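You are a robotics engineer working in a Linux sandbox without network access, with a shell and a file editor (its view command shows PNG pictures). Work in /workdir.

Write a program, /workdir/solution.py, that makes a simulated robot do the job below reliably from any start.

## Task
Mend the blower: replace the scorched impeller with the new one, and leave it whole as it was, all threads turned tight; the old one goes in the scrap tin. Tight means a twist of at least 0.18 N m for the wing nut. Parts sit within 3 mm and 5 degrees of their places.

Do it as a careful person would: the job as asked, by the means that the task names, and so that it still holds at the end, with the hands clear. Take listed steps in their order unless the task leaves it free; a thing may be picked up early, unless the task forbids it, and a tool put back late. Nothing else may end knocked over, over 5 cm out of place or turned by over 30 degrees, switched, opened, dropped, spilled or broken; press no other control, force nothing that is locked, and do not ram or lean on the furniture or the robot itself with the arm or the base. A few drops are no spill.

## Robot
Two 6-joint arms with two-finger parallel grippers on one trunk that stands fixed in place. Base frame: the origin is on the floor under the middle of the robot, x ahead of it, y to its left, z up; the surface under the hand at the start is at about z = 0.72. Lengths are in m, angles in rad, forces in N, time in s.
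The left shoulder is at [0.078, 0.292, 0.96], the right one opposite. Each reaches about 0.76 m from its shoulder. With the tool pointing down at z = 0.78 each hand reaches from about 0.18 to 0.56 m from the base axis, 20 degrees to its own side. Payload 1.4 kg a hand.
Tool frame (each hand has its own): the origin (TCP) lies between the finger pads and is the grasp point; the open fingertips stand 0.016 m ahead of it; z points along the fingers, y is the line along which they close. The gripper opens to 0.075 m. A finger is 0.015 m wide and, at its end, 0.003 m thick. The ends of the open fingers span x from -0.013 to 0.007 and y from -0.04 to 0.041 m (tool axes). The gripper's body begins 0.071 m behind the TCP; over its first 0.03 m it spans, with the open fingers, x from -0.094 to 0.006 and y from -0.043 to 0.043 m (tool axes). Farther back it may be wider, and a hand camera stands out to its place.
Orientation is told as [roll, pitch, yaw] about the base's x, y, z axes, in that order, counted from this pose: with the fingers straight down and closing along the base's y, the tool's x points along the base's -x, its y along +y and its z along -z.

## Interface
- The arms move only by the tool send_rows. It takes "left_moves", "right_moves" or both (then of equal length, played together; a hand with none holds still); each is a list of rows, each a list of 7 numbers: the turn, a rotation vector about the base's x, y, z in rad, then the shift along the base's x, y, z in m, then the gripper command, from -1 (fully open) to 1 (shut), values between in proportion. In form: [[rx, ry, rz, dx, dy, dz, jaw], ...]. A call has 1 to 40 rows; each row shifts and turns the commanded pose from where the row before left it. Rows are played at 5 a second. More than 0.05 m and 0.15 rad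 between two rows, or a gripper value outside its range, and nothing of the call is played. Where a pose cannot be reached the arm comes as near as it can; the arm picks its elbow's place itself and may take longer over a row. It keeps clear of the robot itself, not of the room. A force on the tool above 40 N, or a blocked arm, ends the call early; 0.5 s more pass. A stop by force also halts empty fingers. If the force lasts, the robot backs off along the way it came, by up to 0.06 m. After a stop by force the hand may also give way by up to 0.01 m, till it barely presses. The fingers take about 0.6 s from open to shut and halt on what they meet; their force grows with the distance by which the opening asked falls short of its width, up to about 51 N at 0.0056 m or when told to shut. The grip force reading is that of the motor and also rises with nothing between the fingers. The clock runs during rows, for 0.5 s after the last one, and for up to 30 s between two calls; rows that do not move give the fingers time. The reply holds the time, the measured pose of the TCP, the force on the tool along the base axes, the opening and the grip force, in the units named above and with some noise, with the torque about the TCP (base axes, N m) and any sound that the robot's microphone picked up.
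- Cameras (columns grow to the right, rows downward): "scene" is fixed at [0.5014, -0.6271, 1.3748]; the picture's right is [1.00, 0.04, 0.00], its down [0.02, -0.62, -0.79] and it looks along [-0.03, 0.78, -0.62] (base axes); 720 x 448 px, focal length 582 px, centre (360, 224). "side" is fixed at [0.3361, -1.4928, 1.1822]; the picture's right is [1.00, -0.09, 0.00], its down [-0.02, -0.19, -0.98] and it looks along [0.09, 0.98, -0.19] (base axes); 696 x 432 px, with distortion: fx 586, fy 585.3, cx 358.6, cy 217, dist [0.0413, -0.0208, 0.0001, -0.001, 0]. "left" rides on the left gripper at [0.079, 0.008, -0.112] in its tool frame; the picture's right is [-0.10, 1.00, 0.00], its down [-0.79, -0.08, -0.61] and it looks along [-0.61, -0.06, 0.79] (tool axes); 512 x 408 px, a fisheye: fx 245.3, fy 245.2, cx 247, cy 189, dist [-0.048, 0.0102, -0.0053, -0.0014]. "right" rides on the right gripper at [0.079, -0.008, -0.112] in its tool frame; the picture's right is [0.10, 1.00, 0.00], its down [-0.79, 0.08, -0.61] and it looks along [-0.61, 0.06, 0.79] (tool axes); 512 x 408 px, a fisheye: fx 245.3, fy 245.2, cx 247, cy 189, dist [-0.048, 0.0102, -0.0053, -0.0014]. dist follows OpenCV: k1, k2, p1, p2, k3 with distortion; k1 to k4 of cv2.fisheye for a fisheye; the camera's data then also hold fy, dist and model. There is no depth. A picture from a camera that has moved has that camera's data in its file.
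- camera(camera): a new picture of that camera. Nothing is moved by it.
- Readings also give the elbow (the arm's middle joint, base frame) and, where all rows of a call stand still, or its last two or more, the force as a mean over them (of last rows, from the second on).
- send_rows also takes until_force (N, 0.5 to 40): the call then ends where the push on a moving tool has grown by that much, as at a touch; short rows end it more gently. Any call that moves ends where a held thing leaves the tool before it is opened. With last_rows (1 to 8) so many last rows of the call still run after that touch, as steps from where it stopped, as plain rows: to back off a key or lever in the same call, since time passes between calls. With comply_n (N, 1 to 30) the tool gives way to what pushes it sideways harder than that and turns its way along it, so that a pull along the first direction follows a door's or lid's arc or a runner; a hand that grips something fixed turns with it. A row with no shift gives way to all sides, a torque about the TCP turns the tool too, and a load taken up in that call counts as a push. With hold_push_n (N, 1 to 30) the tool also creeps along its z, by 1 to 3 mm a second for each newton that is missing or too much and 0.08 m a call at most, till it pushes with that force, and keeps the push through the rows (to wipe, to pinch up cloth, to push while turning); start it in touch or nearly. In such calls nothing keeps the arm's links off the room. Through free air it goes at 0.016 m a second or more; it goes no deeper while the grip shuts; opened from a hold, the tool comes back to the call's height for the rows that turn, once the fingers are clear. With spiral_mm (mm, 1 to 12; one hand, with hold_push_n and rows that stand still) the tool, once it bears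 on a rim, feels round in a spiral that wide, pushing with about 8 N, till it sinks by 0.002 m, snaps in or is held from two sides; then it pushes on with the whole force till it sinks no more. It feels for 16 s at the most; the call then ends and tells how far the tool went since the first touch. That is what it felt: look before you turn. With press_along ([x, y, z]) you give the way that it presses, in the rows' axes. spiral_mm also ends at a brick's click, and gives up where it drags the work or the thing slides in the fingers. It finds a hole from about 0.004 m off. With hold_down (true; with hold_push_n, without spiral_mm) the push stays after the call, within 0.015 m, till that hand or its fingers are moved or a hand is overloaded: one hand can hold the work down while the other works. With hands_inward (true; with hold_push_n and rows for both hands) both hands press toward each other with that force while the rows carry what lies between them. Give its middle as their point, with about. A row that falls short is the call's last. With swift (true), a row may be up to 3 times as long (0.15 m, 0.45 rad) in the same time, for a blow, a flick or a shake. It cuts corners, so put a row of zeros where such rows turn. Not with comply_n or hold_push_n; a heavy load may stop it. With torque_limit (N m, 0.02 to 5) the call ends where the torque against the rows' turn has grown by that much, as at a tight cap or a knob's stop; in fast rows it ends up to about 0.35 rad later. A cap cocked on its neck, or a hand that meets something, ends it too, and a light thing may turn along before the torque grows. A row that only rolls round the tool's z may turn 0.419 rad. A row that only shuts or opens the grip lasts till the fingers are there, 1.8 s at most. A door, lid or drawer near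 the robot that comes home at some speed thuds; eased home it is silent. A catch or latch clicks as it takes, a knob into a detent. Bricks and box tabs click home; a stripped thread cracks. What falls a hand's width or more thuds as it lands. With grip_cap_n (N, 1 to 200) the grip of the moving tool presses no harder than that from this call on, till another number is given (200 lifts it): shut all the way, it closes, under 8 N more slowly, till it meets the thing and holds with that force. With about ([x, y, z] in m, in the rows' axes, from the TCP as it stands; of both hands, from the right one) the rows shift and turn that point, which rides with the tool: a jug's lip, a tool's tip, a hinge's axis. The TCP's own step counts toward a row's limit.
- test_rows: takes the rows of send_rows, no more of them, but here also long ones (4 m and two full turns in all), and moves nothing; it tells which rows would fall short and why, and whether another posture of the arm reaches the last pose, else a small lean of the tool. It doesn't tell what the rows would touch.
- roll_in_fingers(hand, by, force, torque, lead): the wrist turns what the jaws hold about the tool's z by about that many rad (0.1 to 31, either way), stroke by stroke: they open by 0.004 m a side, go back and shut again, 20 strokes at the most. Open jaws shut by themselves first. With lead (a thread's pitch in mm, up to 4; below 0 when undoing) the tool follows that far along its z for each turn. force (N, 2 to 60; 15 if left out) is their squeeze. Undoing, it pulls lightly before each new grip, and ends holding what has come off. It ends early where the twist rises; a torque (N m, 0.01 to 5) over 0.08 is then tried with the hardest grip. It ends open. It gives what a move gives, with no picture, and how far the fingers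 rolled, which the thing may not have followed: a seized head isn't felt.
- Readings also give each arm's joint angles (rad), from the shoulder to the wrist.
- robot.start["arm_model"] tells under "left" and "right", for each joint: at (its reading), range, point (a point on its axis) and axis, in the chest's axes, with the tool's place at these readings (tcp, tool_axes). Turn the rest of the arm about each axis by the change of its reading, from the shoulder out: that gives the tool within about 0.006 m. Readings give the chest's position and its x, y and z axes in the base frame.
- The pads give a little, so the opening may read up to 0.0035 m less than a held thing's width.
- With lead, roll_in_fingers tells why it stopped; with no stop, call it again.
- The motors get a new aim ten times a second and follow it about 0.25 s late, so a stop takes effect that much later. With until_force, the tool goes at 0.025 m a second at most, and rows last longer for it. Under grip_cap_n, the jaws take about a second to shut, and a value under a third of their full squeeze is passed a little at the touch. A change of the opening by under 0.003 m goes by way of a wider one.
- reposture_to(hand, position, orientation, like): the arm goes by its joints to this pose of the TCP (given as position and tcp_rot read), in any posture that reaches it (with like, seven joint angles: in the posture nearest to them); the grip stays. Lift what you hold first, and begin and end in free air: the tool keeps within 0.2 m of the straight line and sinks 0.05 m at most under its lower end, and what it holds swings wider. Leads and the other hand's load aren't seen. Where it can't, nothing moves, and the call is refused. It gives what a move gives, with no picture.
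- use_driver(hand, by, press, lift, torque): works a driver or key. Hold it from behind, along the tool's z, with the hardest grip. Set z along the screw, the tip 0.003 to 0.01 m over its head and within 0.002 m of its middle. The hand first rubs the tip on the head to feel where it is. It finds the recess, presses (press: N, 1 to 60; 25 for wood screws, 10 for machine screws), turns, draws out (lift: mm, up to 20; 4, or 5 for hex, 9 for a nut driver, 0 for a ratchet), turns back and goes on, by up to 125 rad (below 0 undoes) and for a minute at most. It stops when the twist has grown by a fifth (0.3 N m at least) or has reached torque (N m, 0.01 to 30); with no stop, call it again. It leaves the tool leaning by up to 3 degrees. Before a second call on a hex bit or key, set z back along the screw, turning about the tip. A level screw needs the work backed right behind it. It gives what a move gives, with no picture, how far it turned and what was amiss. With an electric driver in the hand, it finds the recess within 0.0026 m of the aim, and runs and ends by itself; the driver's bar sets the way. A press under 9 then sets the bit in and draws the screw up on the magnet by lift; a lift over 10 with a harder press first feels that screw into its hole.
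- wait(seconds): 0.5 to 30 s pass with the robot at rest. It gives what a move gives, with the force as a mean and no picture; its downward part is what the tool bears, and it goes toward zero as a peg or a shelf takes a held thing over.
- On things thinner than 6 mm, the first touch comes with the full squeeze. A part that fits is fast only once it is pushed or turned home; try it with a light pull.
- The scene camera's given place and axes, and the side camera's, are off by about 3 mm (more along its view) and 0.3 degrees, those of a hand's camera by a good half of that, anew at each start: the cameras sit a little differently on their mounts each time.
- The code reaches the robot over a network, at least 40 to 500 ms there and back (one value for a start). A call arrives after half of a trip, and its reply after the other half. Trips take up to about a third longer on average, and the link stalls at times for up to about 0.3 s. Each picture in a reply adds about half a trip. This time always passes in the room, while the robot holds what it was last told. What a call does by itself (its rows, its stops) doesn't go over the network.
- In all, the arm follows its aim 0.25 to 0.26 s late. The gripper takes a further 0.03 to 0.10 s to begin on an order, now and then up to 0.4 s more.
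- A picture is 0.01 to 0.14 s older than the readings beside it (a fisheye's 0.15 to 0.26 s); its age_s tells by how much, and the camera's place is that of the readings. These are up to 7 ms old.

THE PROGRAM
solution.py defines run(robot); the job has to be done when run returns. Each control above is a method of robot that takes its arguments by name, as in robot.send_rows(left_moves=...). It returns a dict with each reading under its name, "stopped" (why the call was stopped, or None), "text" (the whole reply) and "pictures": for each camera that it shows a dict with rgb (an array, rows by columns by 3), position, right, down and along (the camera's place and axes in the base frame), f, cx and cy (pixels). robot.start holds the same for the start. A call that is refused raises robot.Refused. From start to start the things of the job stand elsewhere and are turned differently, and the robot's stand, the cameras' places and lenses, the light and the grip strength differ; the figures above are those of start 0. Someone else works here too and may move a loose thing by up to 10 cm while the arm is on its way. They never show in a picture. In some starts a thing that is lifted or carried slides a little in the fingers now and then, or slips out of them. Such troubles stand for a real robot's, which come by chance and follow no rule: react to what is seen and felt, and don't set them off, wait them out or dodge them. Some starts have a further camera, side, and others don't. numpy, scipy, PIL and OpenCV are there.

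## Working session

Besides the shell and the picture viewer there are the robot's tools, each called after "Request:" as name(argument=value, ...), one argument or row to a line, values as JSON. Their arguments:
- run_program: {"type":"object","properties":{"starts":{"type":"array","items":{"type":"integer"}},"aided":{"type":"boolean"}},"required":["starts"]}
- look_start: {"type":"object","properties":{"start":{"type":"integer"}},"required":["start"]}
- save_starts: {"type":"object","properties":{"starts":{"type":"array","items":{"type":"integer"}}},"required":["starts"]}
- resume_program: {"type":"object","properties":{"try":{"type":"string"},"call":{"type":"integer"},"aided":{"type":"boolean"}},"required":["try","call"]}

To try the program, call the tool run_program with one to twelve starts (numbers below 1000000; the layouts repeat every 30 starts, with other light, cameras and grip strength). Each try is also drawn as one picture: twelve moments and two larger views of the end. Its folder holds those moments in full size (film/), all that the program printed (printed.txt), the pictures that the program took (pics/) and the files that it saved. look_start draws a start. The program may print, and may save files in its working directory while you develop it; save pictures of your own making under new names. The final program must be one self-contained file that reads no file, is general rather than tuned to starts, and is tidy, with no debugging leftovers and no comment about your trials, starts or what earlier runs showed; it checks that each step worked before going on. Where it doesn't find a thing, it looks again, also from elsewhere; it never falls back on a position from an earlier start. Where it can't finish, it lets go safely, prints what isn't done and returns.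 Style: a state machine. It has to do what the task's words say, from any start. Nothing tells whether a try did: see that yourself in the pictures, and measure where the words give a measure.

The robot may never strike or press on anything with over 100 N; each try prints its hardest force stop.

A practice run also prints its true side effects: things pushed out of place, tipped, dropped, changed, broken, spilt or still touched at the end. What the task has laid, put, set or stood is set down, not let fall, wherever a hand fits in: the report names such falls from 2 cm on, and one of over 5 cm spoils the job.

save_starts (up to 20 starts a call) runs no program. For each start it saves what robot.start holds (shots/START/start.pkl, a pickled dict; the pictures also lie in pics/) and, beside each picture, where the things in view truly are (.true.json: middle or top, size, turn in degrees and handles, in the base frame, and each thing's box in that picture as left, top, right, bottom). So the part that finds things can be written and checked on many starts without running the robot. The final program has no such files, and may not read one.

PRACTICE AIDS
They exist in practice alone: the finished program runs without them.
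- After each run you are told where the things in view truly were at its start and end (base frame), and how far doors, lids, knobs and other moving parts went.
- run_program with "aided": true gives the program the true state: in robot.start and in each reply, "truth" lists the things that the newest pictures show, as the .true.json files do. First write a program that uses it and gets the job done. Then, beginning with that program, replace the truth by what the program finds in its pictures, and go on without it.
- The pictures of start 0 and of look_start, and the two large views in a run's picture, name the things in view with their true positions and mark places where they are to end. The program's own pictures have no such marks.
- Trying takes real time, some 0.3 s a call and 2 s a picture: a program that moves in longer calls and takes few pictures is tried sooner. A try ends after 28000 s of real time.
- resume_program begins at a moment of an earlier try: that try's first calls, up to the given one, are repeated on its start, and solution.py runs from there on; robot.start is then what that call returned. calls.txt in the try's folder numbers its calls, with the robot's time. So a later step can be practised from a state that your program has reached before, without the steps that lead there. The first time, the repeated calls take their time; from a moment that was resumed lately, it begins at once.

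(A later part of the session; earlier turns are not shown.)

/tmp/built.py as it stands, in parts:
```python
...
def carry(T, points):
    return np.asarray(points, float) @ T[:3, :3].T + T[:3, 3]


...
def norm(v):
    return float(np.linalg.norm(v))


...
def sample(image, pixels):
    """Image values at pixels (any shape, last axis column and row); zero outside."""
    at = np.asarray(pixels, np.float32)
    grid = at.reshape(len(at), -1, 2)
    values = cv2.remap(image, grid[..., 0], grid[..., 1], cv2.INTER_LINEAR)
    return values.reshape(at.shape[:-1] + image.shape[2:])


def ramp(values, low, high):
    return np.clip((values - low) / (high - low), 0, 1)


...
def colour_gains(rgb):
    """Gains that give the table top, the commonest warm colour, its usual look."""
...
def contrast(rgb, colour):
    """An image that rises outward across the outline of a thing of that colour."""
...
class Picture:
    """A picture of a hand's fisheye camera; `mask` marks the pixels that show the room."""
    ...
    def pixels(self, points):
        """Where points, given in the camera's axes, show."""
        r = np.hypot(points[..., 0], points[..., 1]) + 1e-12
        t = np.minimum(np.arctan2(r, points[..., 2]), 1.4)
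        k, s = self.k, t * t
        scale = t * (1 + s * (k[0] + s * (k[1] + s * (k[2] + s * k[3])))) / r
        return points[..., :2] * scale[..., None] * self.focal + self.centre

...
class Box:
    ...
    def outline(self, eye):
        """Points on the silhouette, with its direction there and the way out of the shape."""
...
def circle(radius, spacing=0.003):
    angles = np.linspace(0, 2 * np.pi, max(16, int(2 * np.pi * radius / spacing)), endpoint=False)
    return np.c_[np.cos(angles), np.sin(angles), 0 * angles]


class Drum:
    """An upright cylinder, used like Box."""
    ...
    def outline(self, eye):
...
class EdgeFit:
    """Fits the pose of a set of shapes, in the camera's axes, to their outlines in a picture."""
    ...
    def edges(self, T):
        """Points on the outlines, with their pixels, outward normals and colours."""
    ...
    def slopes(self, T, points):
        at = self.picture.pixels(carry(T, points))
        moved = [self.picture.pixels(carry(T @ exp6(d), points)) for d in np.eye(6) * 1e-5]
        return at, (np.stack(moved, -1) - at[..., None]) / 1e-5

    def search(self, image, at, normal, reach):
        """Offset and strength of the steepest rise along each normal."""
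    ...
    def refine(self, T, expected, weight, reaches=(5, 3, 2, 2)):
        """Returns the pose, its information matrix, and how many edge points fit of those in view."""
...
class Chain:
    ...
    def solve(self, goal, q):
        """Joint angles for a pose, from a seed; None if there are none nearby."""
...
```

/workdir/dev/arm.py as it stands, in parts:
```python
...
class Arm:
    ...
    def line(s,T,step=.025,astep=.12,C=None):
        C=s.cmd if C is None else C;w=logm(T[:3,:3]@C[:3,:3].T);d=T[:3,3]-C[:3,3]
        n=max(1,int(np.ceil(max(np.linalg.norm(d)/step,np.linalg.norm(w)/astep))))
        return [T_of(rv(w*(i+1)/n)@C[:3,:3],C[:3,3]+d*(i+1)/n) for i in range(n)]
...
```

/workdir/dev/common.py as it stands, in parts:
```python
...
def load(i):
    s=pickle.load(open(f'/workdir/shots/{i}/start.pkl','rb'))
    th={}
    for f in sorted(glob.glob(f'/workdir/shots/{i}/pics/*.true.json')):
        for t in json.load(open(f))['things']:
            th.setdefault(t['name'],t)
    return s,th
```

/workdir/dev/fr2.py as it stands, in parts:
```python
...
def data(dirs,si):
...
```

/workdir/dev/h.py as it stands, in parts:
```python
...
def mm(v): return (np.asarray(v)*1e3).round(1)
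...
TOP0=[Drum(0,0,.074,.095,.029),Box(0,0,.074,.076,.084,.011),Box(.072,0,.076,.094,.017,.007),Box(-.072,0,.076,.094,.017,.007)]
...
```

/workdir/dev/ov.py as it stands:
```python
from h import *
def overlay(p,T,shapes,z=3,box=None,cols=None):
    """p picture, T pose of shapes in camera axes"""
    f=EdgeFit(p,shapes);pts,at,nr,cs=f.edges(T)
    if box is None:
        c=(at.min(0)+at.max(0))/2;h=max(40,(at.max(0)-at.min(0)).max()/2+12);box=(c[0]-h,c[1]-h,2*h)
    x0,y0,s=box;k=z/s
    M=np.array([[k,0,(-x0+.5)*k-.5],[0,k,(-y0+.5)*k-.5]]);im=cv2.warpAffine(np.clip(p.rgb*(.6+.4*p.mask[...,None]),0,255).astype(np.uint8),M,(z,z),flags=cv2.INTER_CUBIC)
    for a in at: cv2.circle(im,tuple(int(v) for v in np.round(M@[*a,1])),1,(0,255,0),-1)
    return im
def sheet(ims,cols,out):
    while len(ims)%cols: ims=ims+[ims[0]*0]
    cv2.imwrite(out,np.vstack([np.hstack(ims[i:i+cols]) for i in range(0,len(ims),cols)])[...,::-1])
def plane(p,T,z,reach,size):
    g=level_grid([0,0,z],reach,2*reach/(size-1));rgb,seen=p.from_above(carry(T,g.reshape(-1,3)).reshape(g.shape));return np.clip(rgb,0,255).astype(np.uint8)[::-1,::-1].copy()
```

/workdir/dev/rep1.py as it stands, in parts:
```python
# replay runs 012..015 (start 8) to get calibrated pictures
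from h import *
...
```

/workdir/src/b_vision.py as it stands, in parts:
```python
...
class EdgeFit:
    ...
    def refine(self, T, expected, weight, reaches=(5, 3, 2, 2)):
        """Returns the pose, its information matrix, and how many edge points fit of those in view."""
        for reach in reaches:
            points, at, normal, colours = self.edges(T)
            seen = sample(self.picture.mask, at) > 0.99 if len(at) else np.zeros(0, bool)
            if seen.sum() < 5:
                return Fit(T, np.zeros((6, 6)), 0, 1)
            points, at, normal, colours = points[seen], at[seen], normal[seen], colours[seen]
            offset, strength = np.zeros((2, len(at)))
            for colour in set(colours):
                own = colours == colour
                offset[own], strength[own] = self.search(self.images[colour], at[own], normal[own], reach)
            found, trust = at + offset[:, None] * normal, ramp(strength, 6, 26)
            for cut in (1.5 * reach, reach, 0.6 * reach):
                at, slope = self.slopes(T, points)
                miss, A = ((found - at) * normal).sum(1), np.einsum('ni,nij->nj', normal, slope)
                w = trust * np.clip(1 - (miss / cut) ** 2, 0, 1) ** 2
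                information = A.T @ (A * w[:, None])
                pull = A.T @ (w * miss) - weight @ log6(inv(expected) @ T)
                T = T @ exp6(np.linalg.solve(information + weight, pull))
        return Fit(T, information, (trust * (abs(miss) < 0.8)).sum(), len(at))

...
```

View /tmp/a.png

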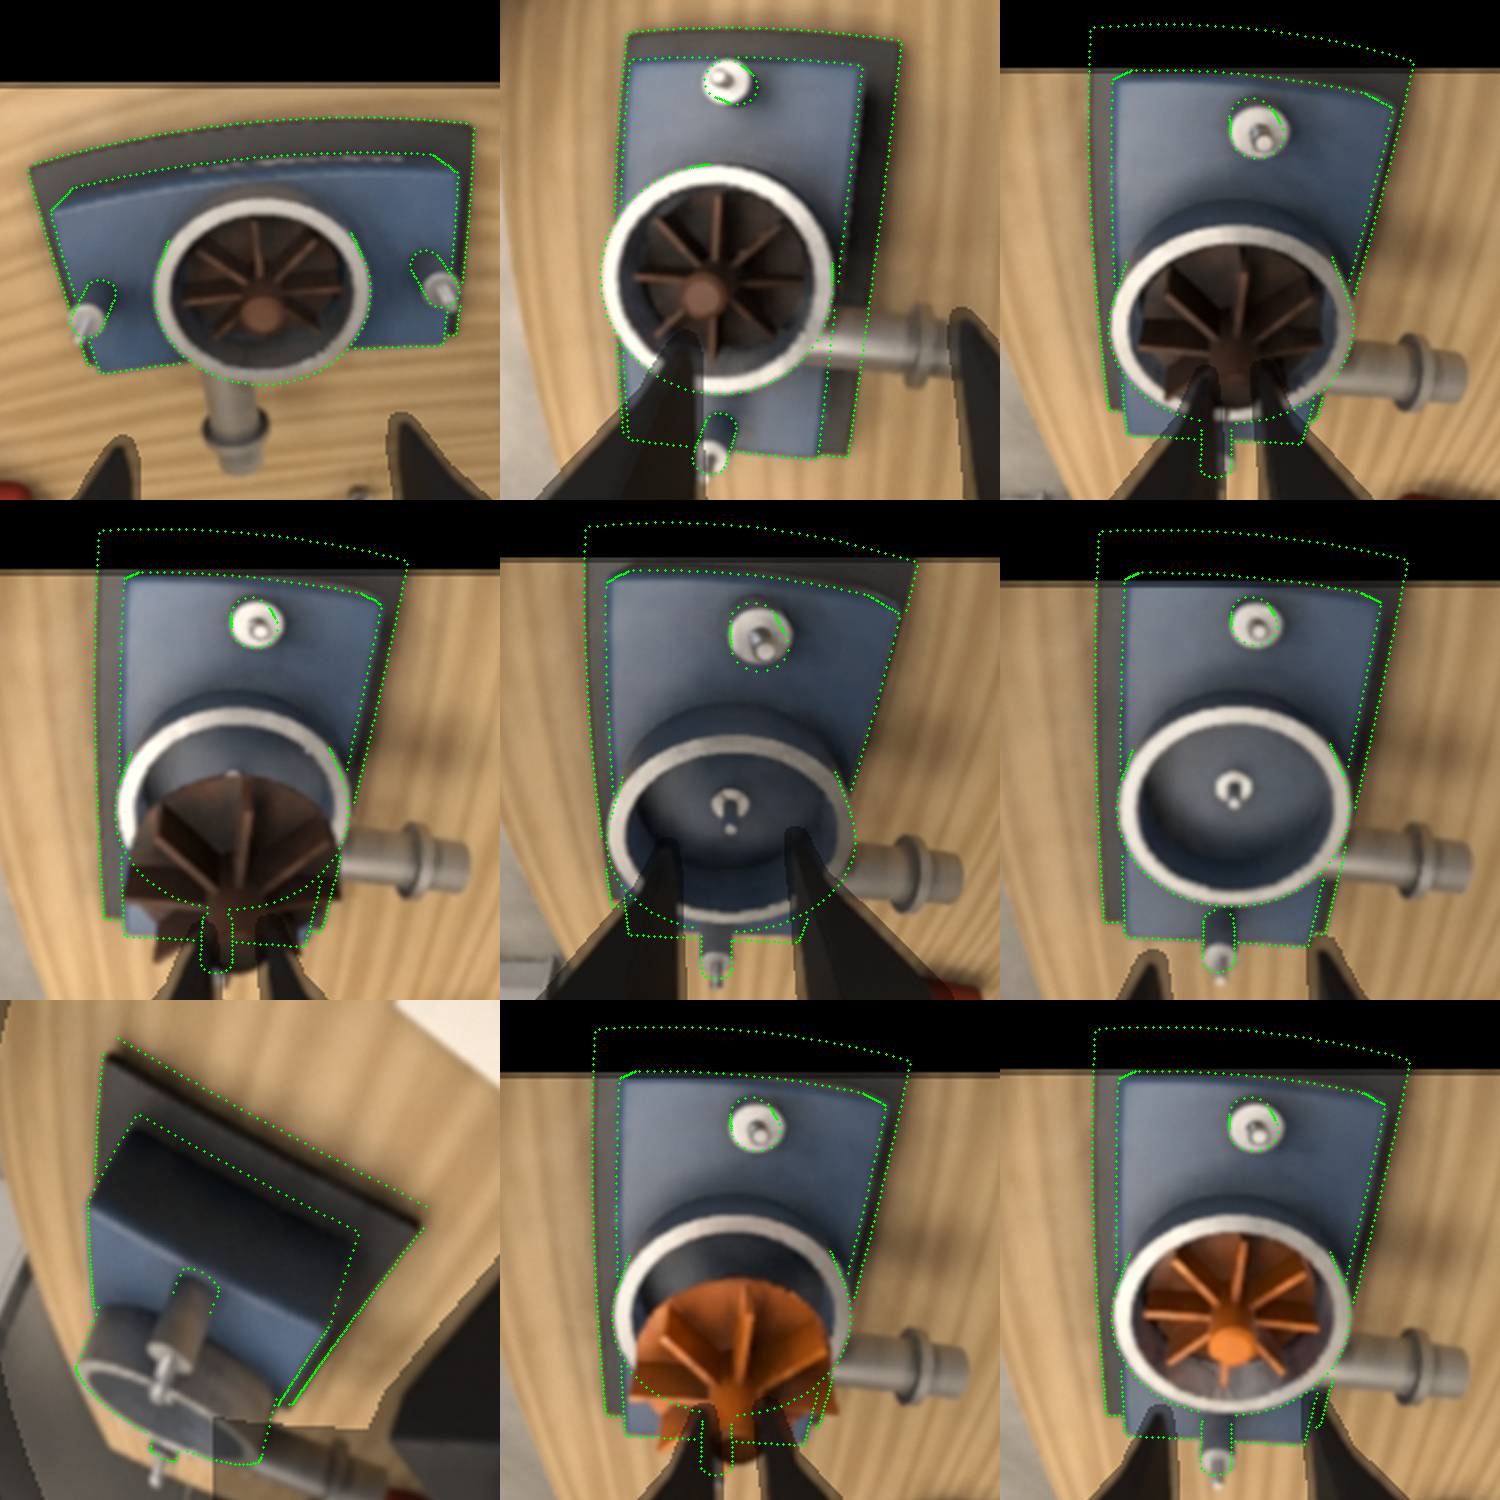

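```bash
cd /workdir/dev; cat > t2.py <<'E'
from ov import *
from scipy.optimize import minimize
R={r['n']:r for r in pickle.load(open('/tmp/rep1.pkl','rb'))}
def fitrim(ns,x,y,z,r,col,sgn=1,freez=True):
    ps=[(R[n]['p'],inv(R[n]['p'].pose)@R[n]['B']) for n in ns if R[n]['ok']];ims=[cv2.GaussianBlur(contrast(p.rgb,col),(0,0),.7) for p,_ in ps]
    c=circle(.03)
    def cost(v):
        x,y,zz,r=v/1e3;zz=zz if freez else z;s=0
        for (p,T),im in zip(ps,ims):
            a=p.pixels(carry(T,[x,y,zz]+c*(r+.0005)));b=p.pixels(carry(T,[x,y,zz]+c*(r-.0005)))
            s-=(np.tanh(sgn*(sample(im,a)-sample(im,b))/30)*sample(p.mask,a)).mean()
        return s/len(ps)
    o=minimize(cost,np.array([x,y,z,r])*1e3,method='Nelder-Mead',options=dict(initial_simplex=np.array([x,y,z,r])*1e3+np.vstack([np.zeros(4),np.eye(4)*.7])));print(o.x.round(2),round(o.fun,2))
op=[143,145,147,149,151,153,187,189,191,193,195,236]
fitrim(op,0,0,.07,.042,'light');fitrim(op,0,0,.07,.036,'light',-1)
fitrim(op,.072,0,.07,.007,'light');fitrim(op,-.072,0,.07,.007,'light')
fitrim([145,147,149,151,153],0,0,.086,.0075,'light');fitrim([236],0,0,.086,.0075,'orange',freez=False)
ims=[]
for z in (.066,.069,.072):
  for n in (145,149,236):
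    r=R[n];im=plane(r['p'],r['B'],z,.05,501)
    for k in range(-4,5): cv2.line(im,(250+50*k,245),(250+50*k,255),(0,255,0));cv2.line(im,(245,250+50*k),(255,250+50*k),(0,255,0))
    ims.append(im)
sheet(ims,3,'/tmp/a.png')
E
python3 t2.py
```

```text
[ 0.11  0.28 67.61 42.39] -0.6
[ 0.12  0.19 67.14 36.27] -0.68
[72.2  -0.09 67.24  7.35] -0.27
[-72.21   0.26  66.73   7.9 ] -0.68
[-0.06 -1.5  83.78  7.23] -0.18
[-1.78  1.23 87.46  7.33] -0.26
```

View /tmp/a.png

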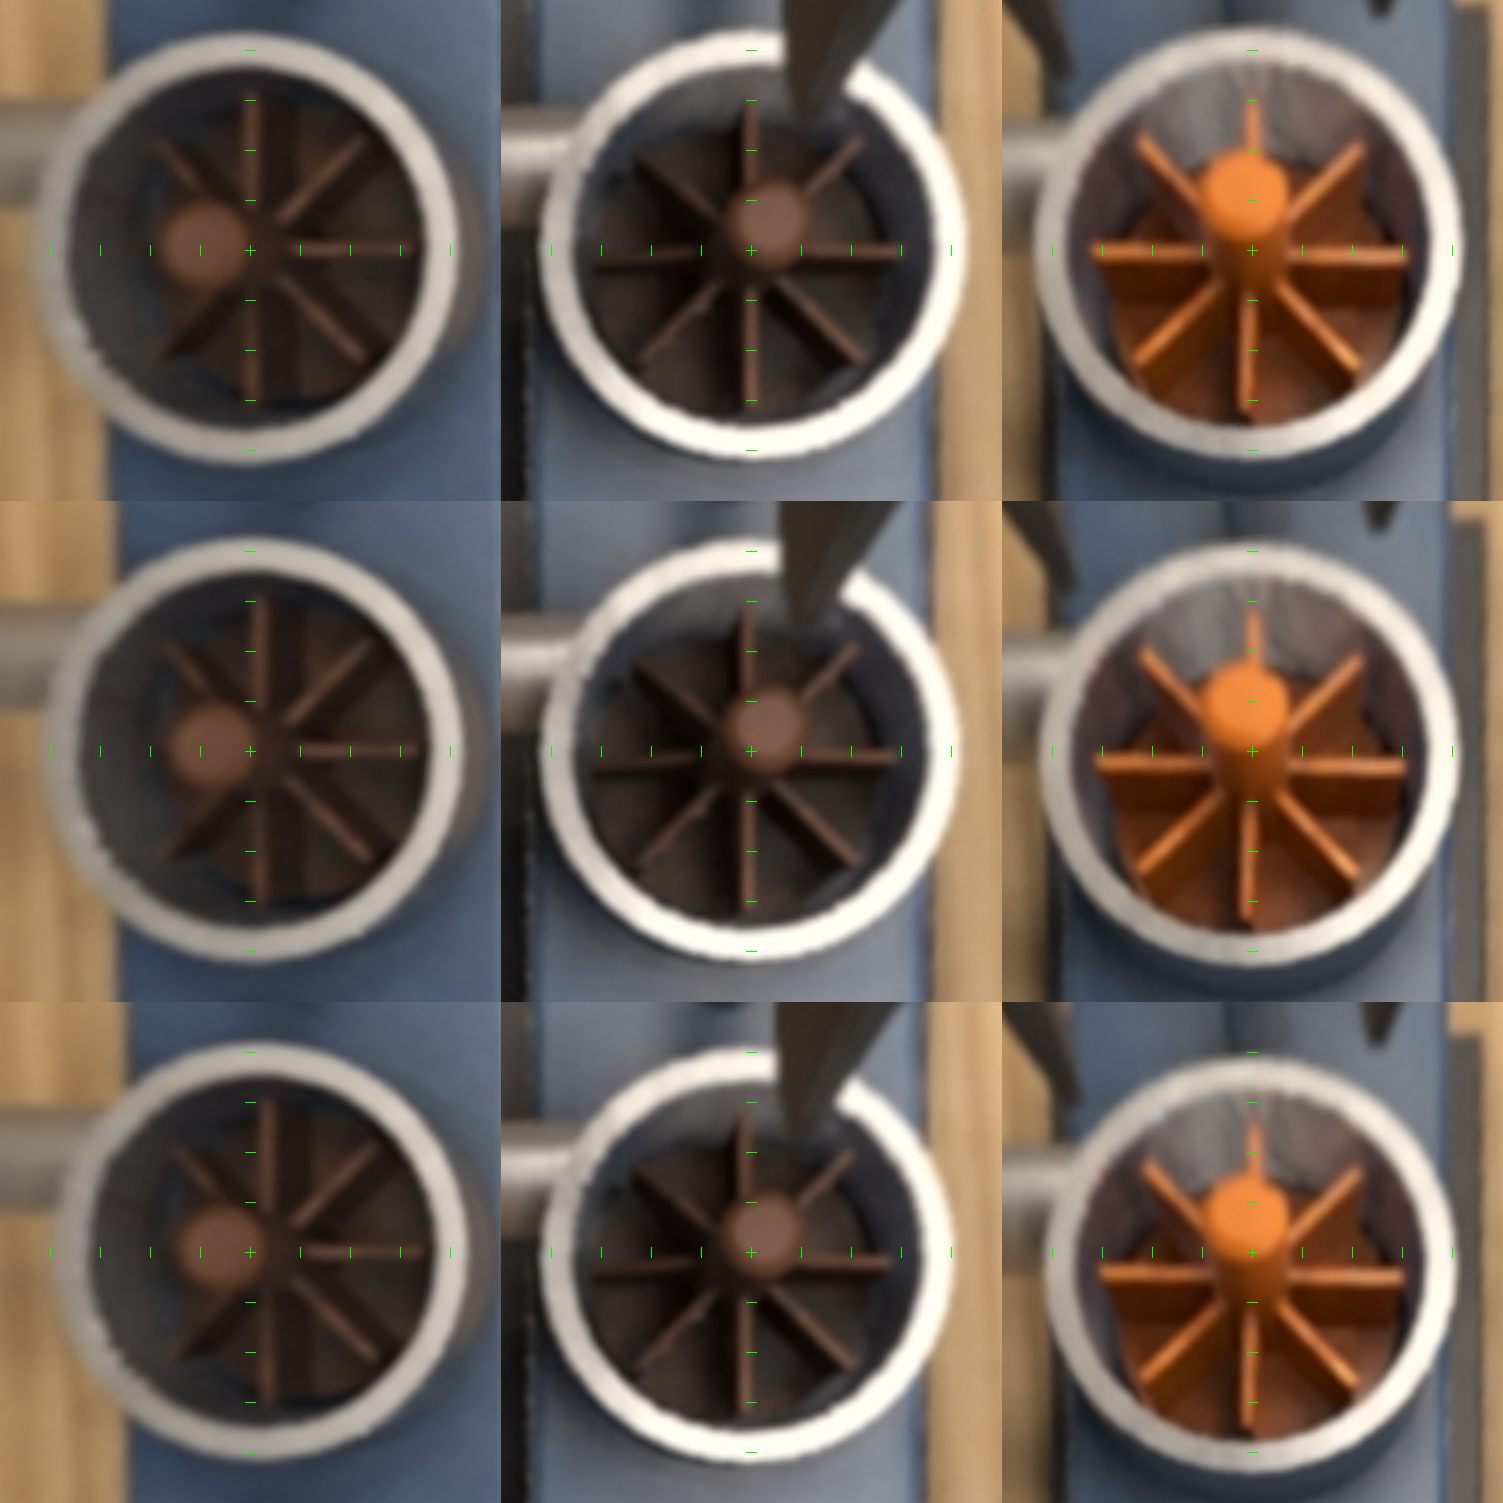

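```bash
cd /workdir/dev; python3 -c "
from common import load
s,th=load(8)
for t in (th if isinstance(th,list) else th.values()):
    print({k:v for k,v in t.items() if k not in('box','boxes')} if isinstance(t,dict) else t)
"; cat common.py; python3 -c "
import pickle
R={r['n']:r for r in pickle.load(open('/tmp/rep1.pkl','rb'))}" 2>/dev/null
```

```text
{'name': 'blower body', 'centre': [0.354, 0.069, 0.762], 'size': [0.21, 0.162, 0.084], 'yaw': -52.0, 'tilt': 0, 'foot_top_z': [0.72, 0.804]}
{'name': 'blue fan cover', 'centre': [0.339, 0.057, 0.799], 'size': [0.17, 0.088, 0.018], 'yaw': -52.0, 'tilt': 0, 'foot_top_z': [0.79, 0.808]}
{'name': 'finger guard', 'centre': [0.339, 0.057, 0.804], 'size': [0.168, 0.058, 0.021], 'yaw': -52.0, 'tilt': 0, 'foot_top_z': [0.794, 0.815]}
{'name': 'impeller', 'centre': [0.27, 0.284, 0.747], 'size': [0.064, 0.064, 0.039], 'yaw': 74.0, 'tilt': 0, 'foot_top_z': [0.728, 0.767]}
{'name': 'wing nut', 'centre': [0.294, 0.114, 0.805], 'size': [0.034, 0.014, 0.018], 'yaw': -52.0, 'tilt': 0, 'foot_top_z': [0.796, 0.814]}
{'name': 'scorched impeller', 'centre': [0.339, 0.057, 0.787], 'size': [0.064, 0.064, 0.039], 'yaw': -52.0, 'tilt': 0, 'foot_top_z': [0.767, 0.806]}
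{'name': 'scrap tin', 'top': [0.657, -0.036, 0.724], 'size': [0.144, 0.114], 'yaw': -68.0}
{'name': 'spares board', 'centre': [0.258, 0.308, 0.724], 'size': [0.16, 0.12, 0.008], 'yaw': -62.0, 'tilt': 0, 'foot_top_z': [0.72, 0.728]}
{'name': 'leaflet', 'centre': [0.602, 0.366, 0.853], 'size': [0.42, 0.193, 0.265], 'yaw': -37.0, 'tilt': 0, 'foot_top_z': [0.72, 0.985]}
import pickle,json,glob,numpy as np
def load(i):
    s=pickle.load(open(f'/workdir/shots/{i}/start.pkl','rb'))
    th={}
    for f in sorted(glob.glob(f'/workdir/shots/{i}/pics/*.true.json')):
        for t in json.load(open(f))['things']:
            th.setdefault(t['name'],t)
    return s,th
```

```bash
cd /workdir/dev; cat > ba.py <<'E'
from ov import *
R={r['n']:r for r in pickle.load(open('/tmp/rep1.pkl','rb'))}
names='bx by bt kx ky kt ro ri pr cx cy cl ch'.split()
th=np.array([104.5,61.5,7.2,84.3,44.5,43,42.3,36.2,7.3,84.7,43.7,70.2,73.7])/1e3
def model(t,state):
    bx,by,bt,kx,ky,kt,ro,ri,pr,cx,cy,cl,ch=t
    S=[Box(0,0,0,bt,bx,by,'dark'),Box(0,0,.007,kt,kx,ky,'blue'),Box(.017,.07,.04,.068,.013,.03),Drum(0,0,.04,.069,.041),Drum(.072,0,.04,.069,.007),Drum(-.072,0,.04,.069,.007)]
    if state=='open': return S+[Rim(0,0,.07,ro,'light'),Rim(0,0,.07,-ri,'light'),Rim(.072,0,.07,pr,'light'),Rim(-.072,0,.07,pr,'light'),Drum(.072,0,.07,.084,.002),Drum(-.072,0,.07,.084,.002)]
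    return S+[Box(0,0,cl,ch,cx,cy,'blue')]+TOP0
use=[(n,'open') for n in (143,145,147,149,151,153,187,189,191,193,195,236)]+[(n,'all') for n in (3,5,7,9,11,19,39,46,49,51,79,81,86,89,91,344,346,356,358,360,362,380,398)]
poses={n:inv(R[n]['p'].pose)@R[n]['B'] for n,_ in use}
W=np.diag(1/np.array([.05]*3+[.01]*3)**2)
for it in range(5):
    H=np.eye(len(th))/.003**2;g=np.zeros(len(th));tot=[]
    for n,st in use:
        p=R[n]['p'];S=model(th,st);f=EdgeFit(p,S);fit=f.refine(poses[n],poses[n],W,(3,2,2));T=poses[n]=fit.pose;tot.append(fit.good/fit.seen)
        eye=inv(T)[:3,3];pts,at,nr,cs=f.edges(T);off=np.zeros(len(at));s=off.copy()
        for c in set(cs): o=cs==c;off[o],s[o]=f.search(f.images[c],at[o],nr[o],2)
        w=ramp(s,6,26)*np.clip(1-(off/1.5)**2,0,1)**2
        _,sl=f.slopes(T,pts);A=np.einsum('ni,nij->nj',nr,sl)
        allp=lambda S:np.vstack([x.outline(eye)[0] for x in S if x.colour])
        P0=allp(S);idx=np.array([np.argmin(abs(P0-q).sum(1)) for q in pts]);Bm=[]
        for j in range(len(th)):
            t=th.copy();t[j]+=1e-7;P1=allp(model(t,st))
            Bm.append(((p.pixels(carry(T,P1[idx]))-at)*nr).sum(1)/1e-7 if P1.shape==P0.shape else 0*off)
        Bm=np.array(Bm).T;Aw=A*w[:,None];Pj=np.linalg.solve(A.T@Aw+W,Aw.T@Bm);Br=Bm-A@Pj
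        H+=Br.T@(Br*w[:,None]);g+=Br.T@(w*off)
    th=th+np.linalg.solve(H,g);print(dict(zip(names,mm(th).tolist())),np.mean(tot[:12]).round(3),np.mean(tot[12:]).round(3))
print(mm(np.sqrt(np.diag(np.linalg.inv(H)))))
for n,st in use: print(n,mm((inv(poses[n])-inv(R[n]['B'])@R[n]['p'].pose)[:3,3]),end=';')
E
python3 ba.py
```

```text
{'bx': 104.8, 'by': 61.7, 'bt': 8.2, 'kx': 84.7, 'ky': 44.9, 'kt': 43.7, 'ro': 42.2, 'ri': 36.1, 'pr': 7.6, 'cx': 85.7, 'cy': 44.2, 'cl': 71.2, 'ch': 73.3} 0.65 0.689
{'bx': 105.0, 'by': 61.8, 'bt': 8.0, 'kx': 85.0, 'ky': 45.2, 'kt': 43.7, 'ro': 42.2, 'ri': 36.0, 'pr': 7.8, 'cx': 86.0, 'cy': 44.4, 'cl': 71.2, 'ch': 73.1} 0.737 0.734
{'bx': 105.2, 'by': 61.9, 'bt': 7.8, 'kx': 85.1, 'ky': 45.4, 'kt': 43.6, 'ro': 42.2, 'ri': 36.0, 'pr': 7.8, 'cx': 86.1, 'cy': 44.4, 'cl': 71.0, 'ch': 73.0} 0.748 0.732
{'bx': 105.2, 'by': 62.0, 'bt': 7.8, 'kx': 85.2, 'ky': 45.4, 'kt': 43.5, 'ro': 42.3, 'ri': 36.0, 'pr': 7.8, 'cx': 86.2, 'cy': 44.5, 'cl': 70.8, 'ch': 72.9} 0.752 0.708
{'bx': 105.2, 'by': 62.0, 'bt': 7.7, 'kx': 85.3, 'ky': 45.4, 'kt': 43.4, 'ro': 42.3, 'ri': 36.0, 'pr': 7.8, 'cx': 86.2, 'cy': 44.5, 'cl': 70.7, 'ch': 72.9} 0.752 0.707
[0.2 0.1 0.3 0.1 0.1 0.2 0.1 0.  0.1 0.2 0.1 0.4 0.2]
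143 [-1.  28.8 26.9];145 [-0.8  1.2  3.3];147 [-0.8 -0.8  2.3];149 [-0.7 -0.6  2.5];151 [ 1.1 -0.6  2.1];153 [ 0.1 -0.7  0.5];187 [-0.9  0.7  3.1];189 [ 0.6 -0.8  2.2];191 [6.6 0.7 5.2];193 [ 0.6 -0.9  2.8];195 [-0.1 -2.1  2.3];236 [ 0.7 -2.1  2.3];3 [-3.7 -1.1  1.9];5 [-1.  -2.2  1.2];7 [-1.8  2.2  0.9];9 [-2.4 -1.2  0.9];11 [-0.5  0.6  2. ];19 [-1.7 -0.8  1.4];39 [-1.4 -0.3  1.9];46 [ 8.9  2.  -0.7];49 [-2.7 -1.8  1.4];51 [-0.7 -0.2  1.3];79 [-0.7 -1.8  2.5];81 [ 0.   0.4 -0.3];86 [-0.   0.3 -0.2];89 [-2.9 -0.3  1.5];91 [-0.2 -1.3  1.5];344 [-0.3 -2.3  1.2];346 [ -7.9 -11.    2. ];356 [ -7.1 -10.3   2.4];358 [ 0.4 -1.5  1.4];360 [-1.2 -1.3  0.8];362 [-1.1 -1.1  0.8];380 [-1.6 -0.6  0.8];398 [-2.6 -1.   0.9];
```

```bash
cd /workdir/dev; cat > t3.py <<'E'
from ov import *
R={r['n']:r for r in pickle.load(open('/tmp/rep1.pkl','rb'))}
ims=[]
for n in (19,91,104,111,132,139,201,209,241,297,305,350):
    p=R[n]['p'];im=np.clip(p.rgb[:330,56:456],0,255).astype(np.uint8).copy();cv2.putText(im,str(n),(5,20),0,.6,(255,255,255),2);ims.append(im)
sheet(ims,4,'/tmp/a.png')
E
python3 t3.py
```

```text
(no output)
```

View /tmp/a.png

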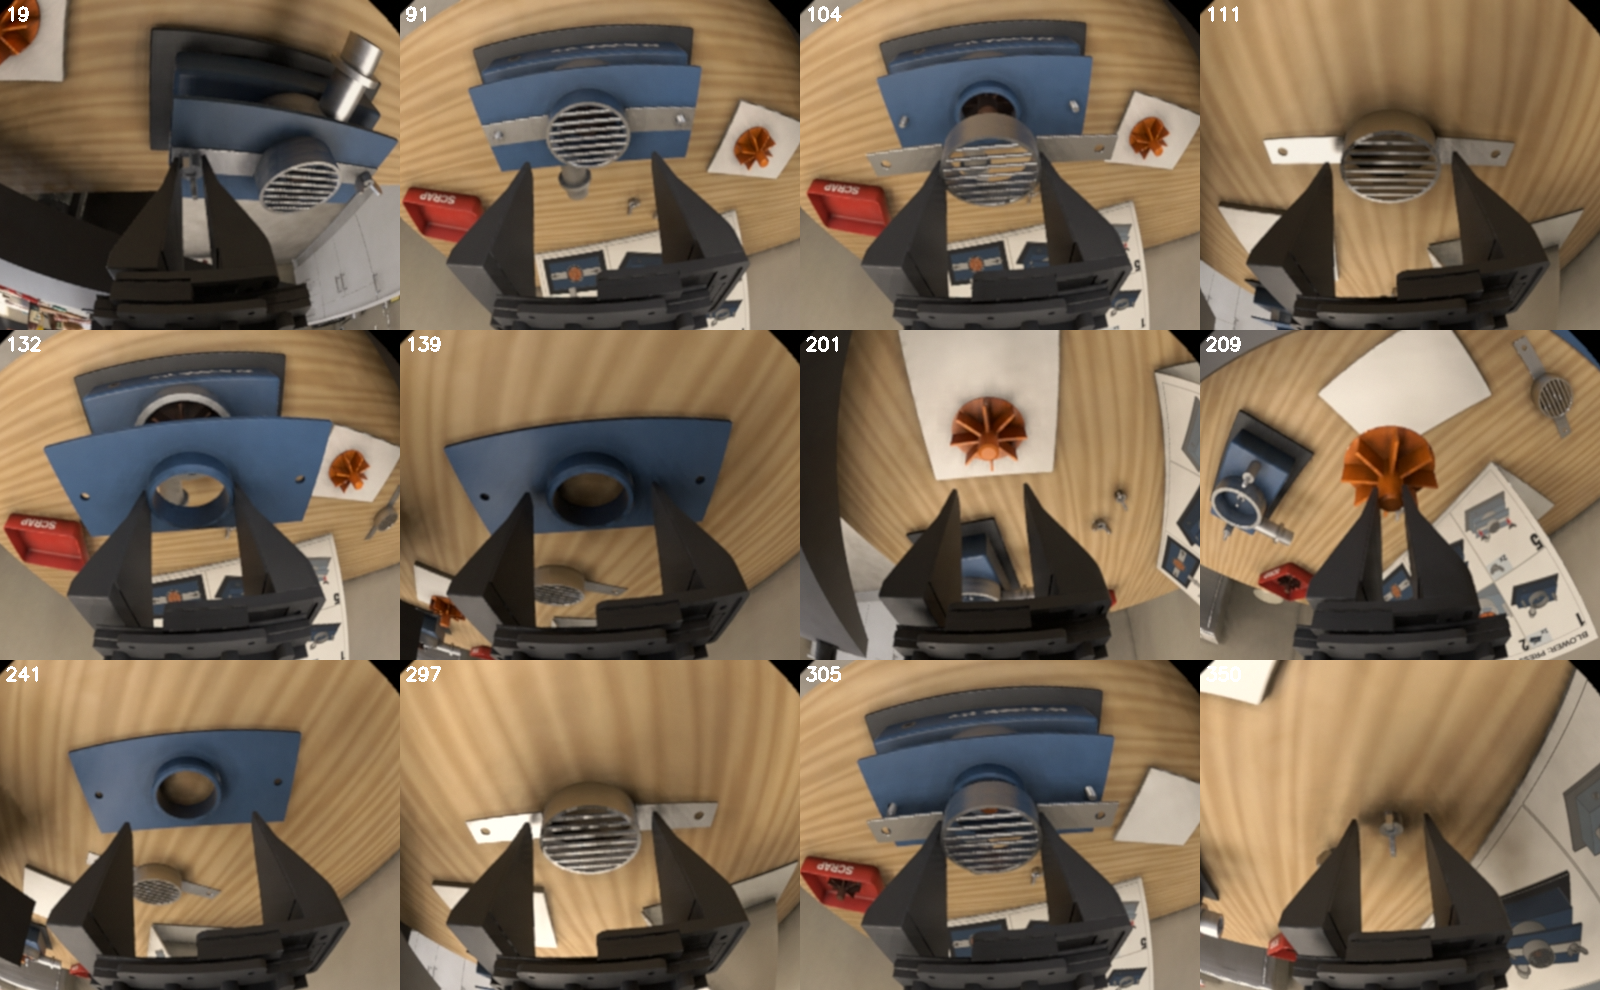

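```bash
cd /workdir/dev; cat > t4.py <<'E'
from ov import *
from common import load
s,th=load(8);d0=dict(s['pictures']['left'])
P16=pickle.load(open('/workdir/runs/016_start8/pics.pkl','rb'))
R={r['n']:r for r in pickle.load(open('/tmp/rep1.pkl','rb'))}
ims=[];ims2=[];data=[]
def crop(p,c,tag):
    a=p.pixels(carry(inv(p.pose),c));k=5.;M=np.array([[k,0,160-a[0]*k],[0,k,160-a[1]*k]])
    im=cv2.warpAffine(np.clip(p.rgb,0,255).astype(np.uint8),M,(320,320),flags=cv2.INTER_CUBIC);cv2.putText(im,tag,(5,20),0,.6,(255,255,255),2);return im
g=colour_gains(np.float32(d0['rgb']))
for i,(tag,rgb,pose,tool,w,truth) in enumerate(P16):
    d=dict(d0);d['rgb']=rgb;p=Picture(d,g);p.pose=pose
    N=[t for t in truth if t['name']=='wing nut']
    if not N: continue
    t=min(N,key=lambda t:norm(np.array(t['centre'])-tool[:3,3]));data.append((tag,p,t,tool,w))
    if i in(0,1,2,3,4,5,7,8,12,15,16): ims.append(crop(p,t['centre'],f'{i} {tag}'))
for n in (11,19,39,41,350,352,354,360,388):
    r=R[n];N=[t for t in r['truth'] if t['name']=='wing nut'];t=min(N,key=lambda t:norm(np.array(t['centre'])-r['tool'][:3,3]));ims.append(crop(r['p'],t['centre'],str(n)));data.append((str(n),r['p'],t,r['tool'],r['w']))
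pickle.dump(data,open('/tmp/nuts.pkl','wb'))
sheet(ims,5,'/tmp/a.png')
E
python3 t4.py
```

```text
(no output)
```

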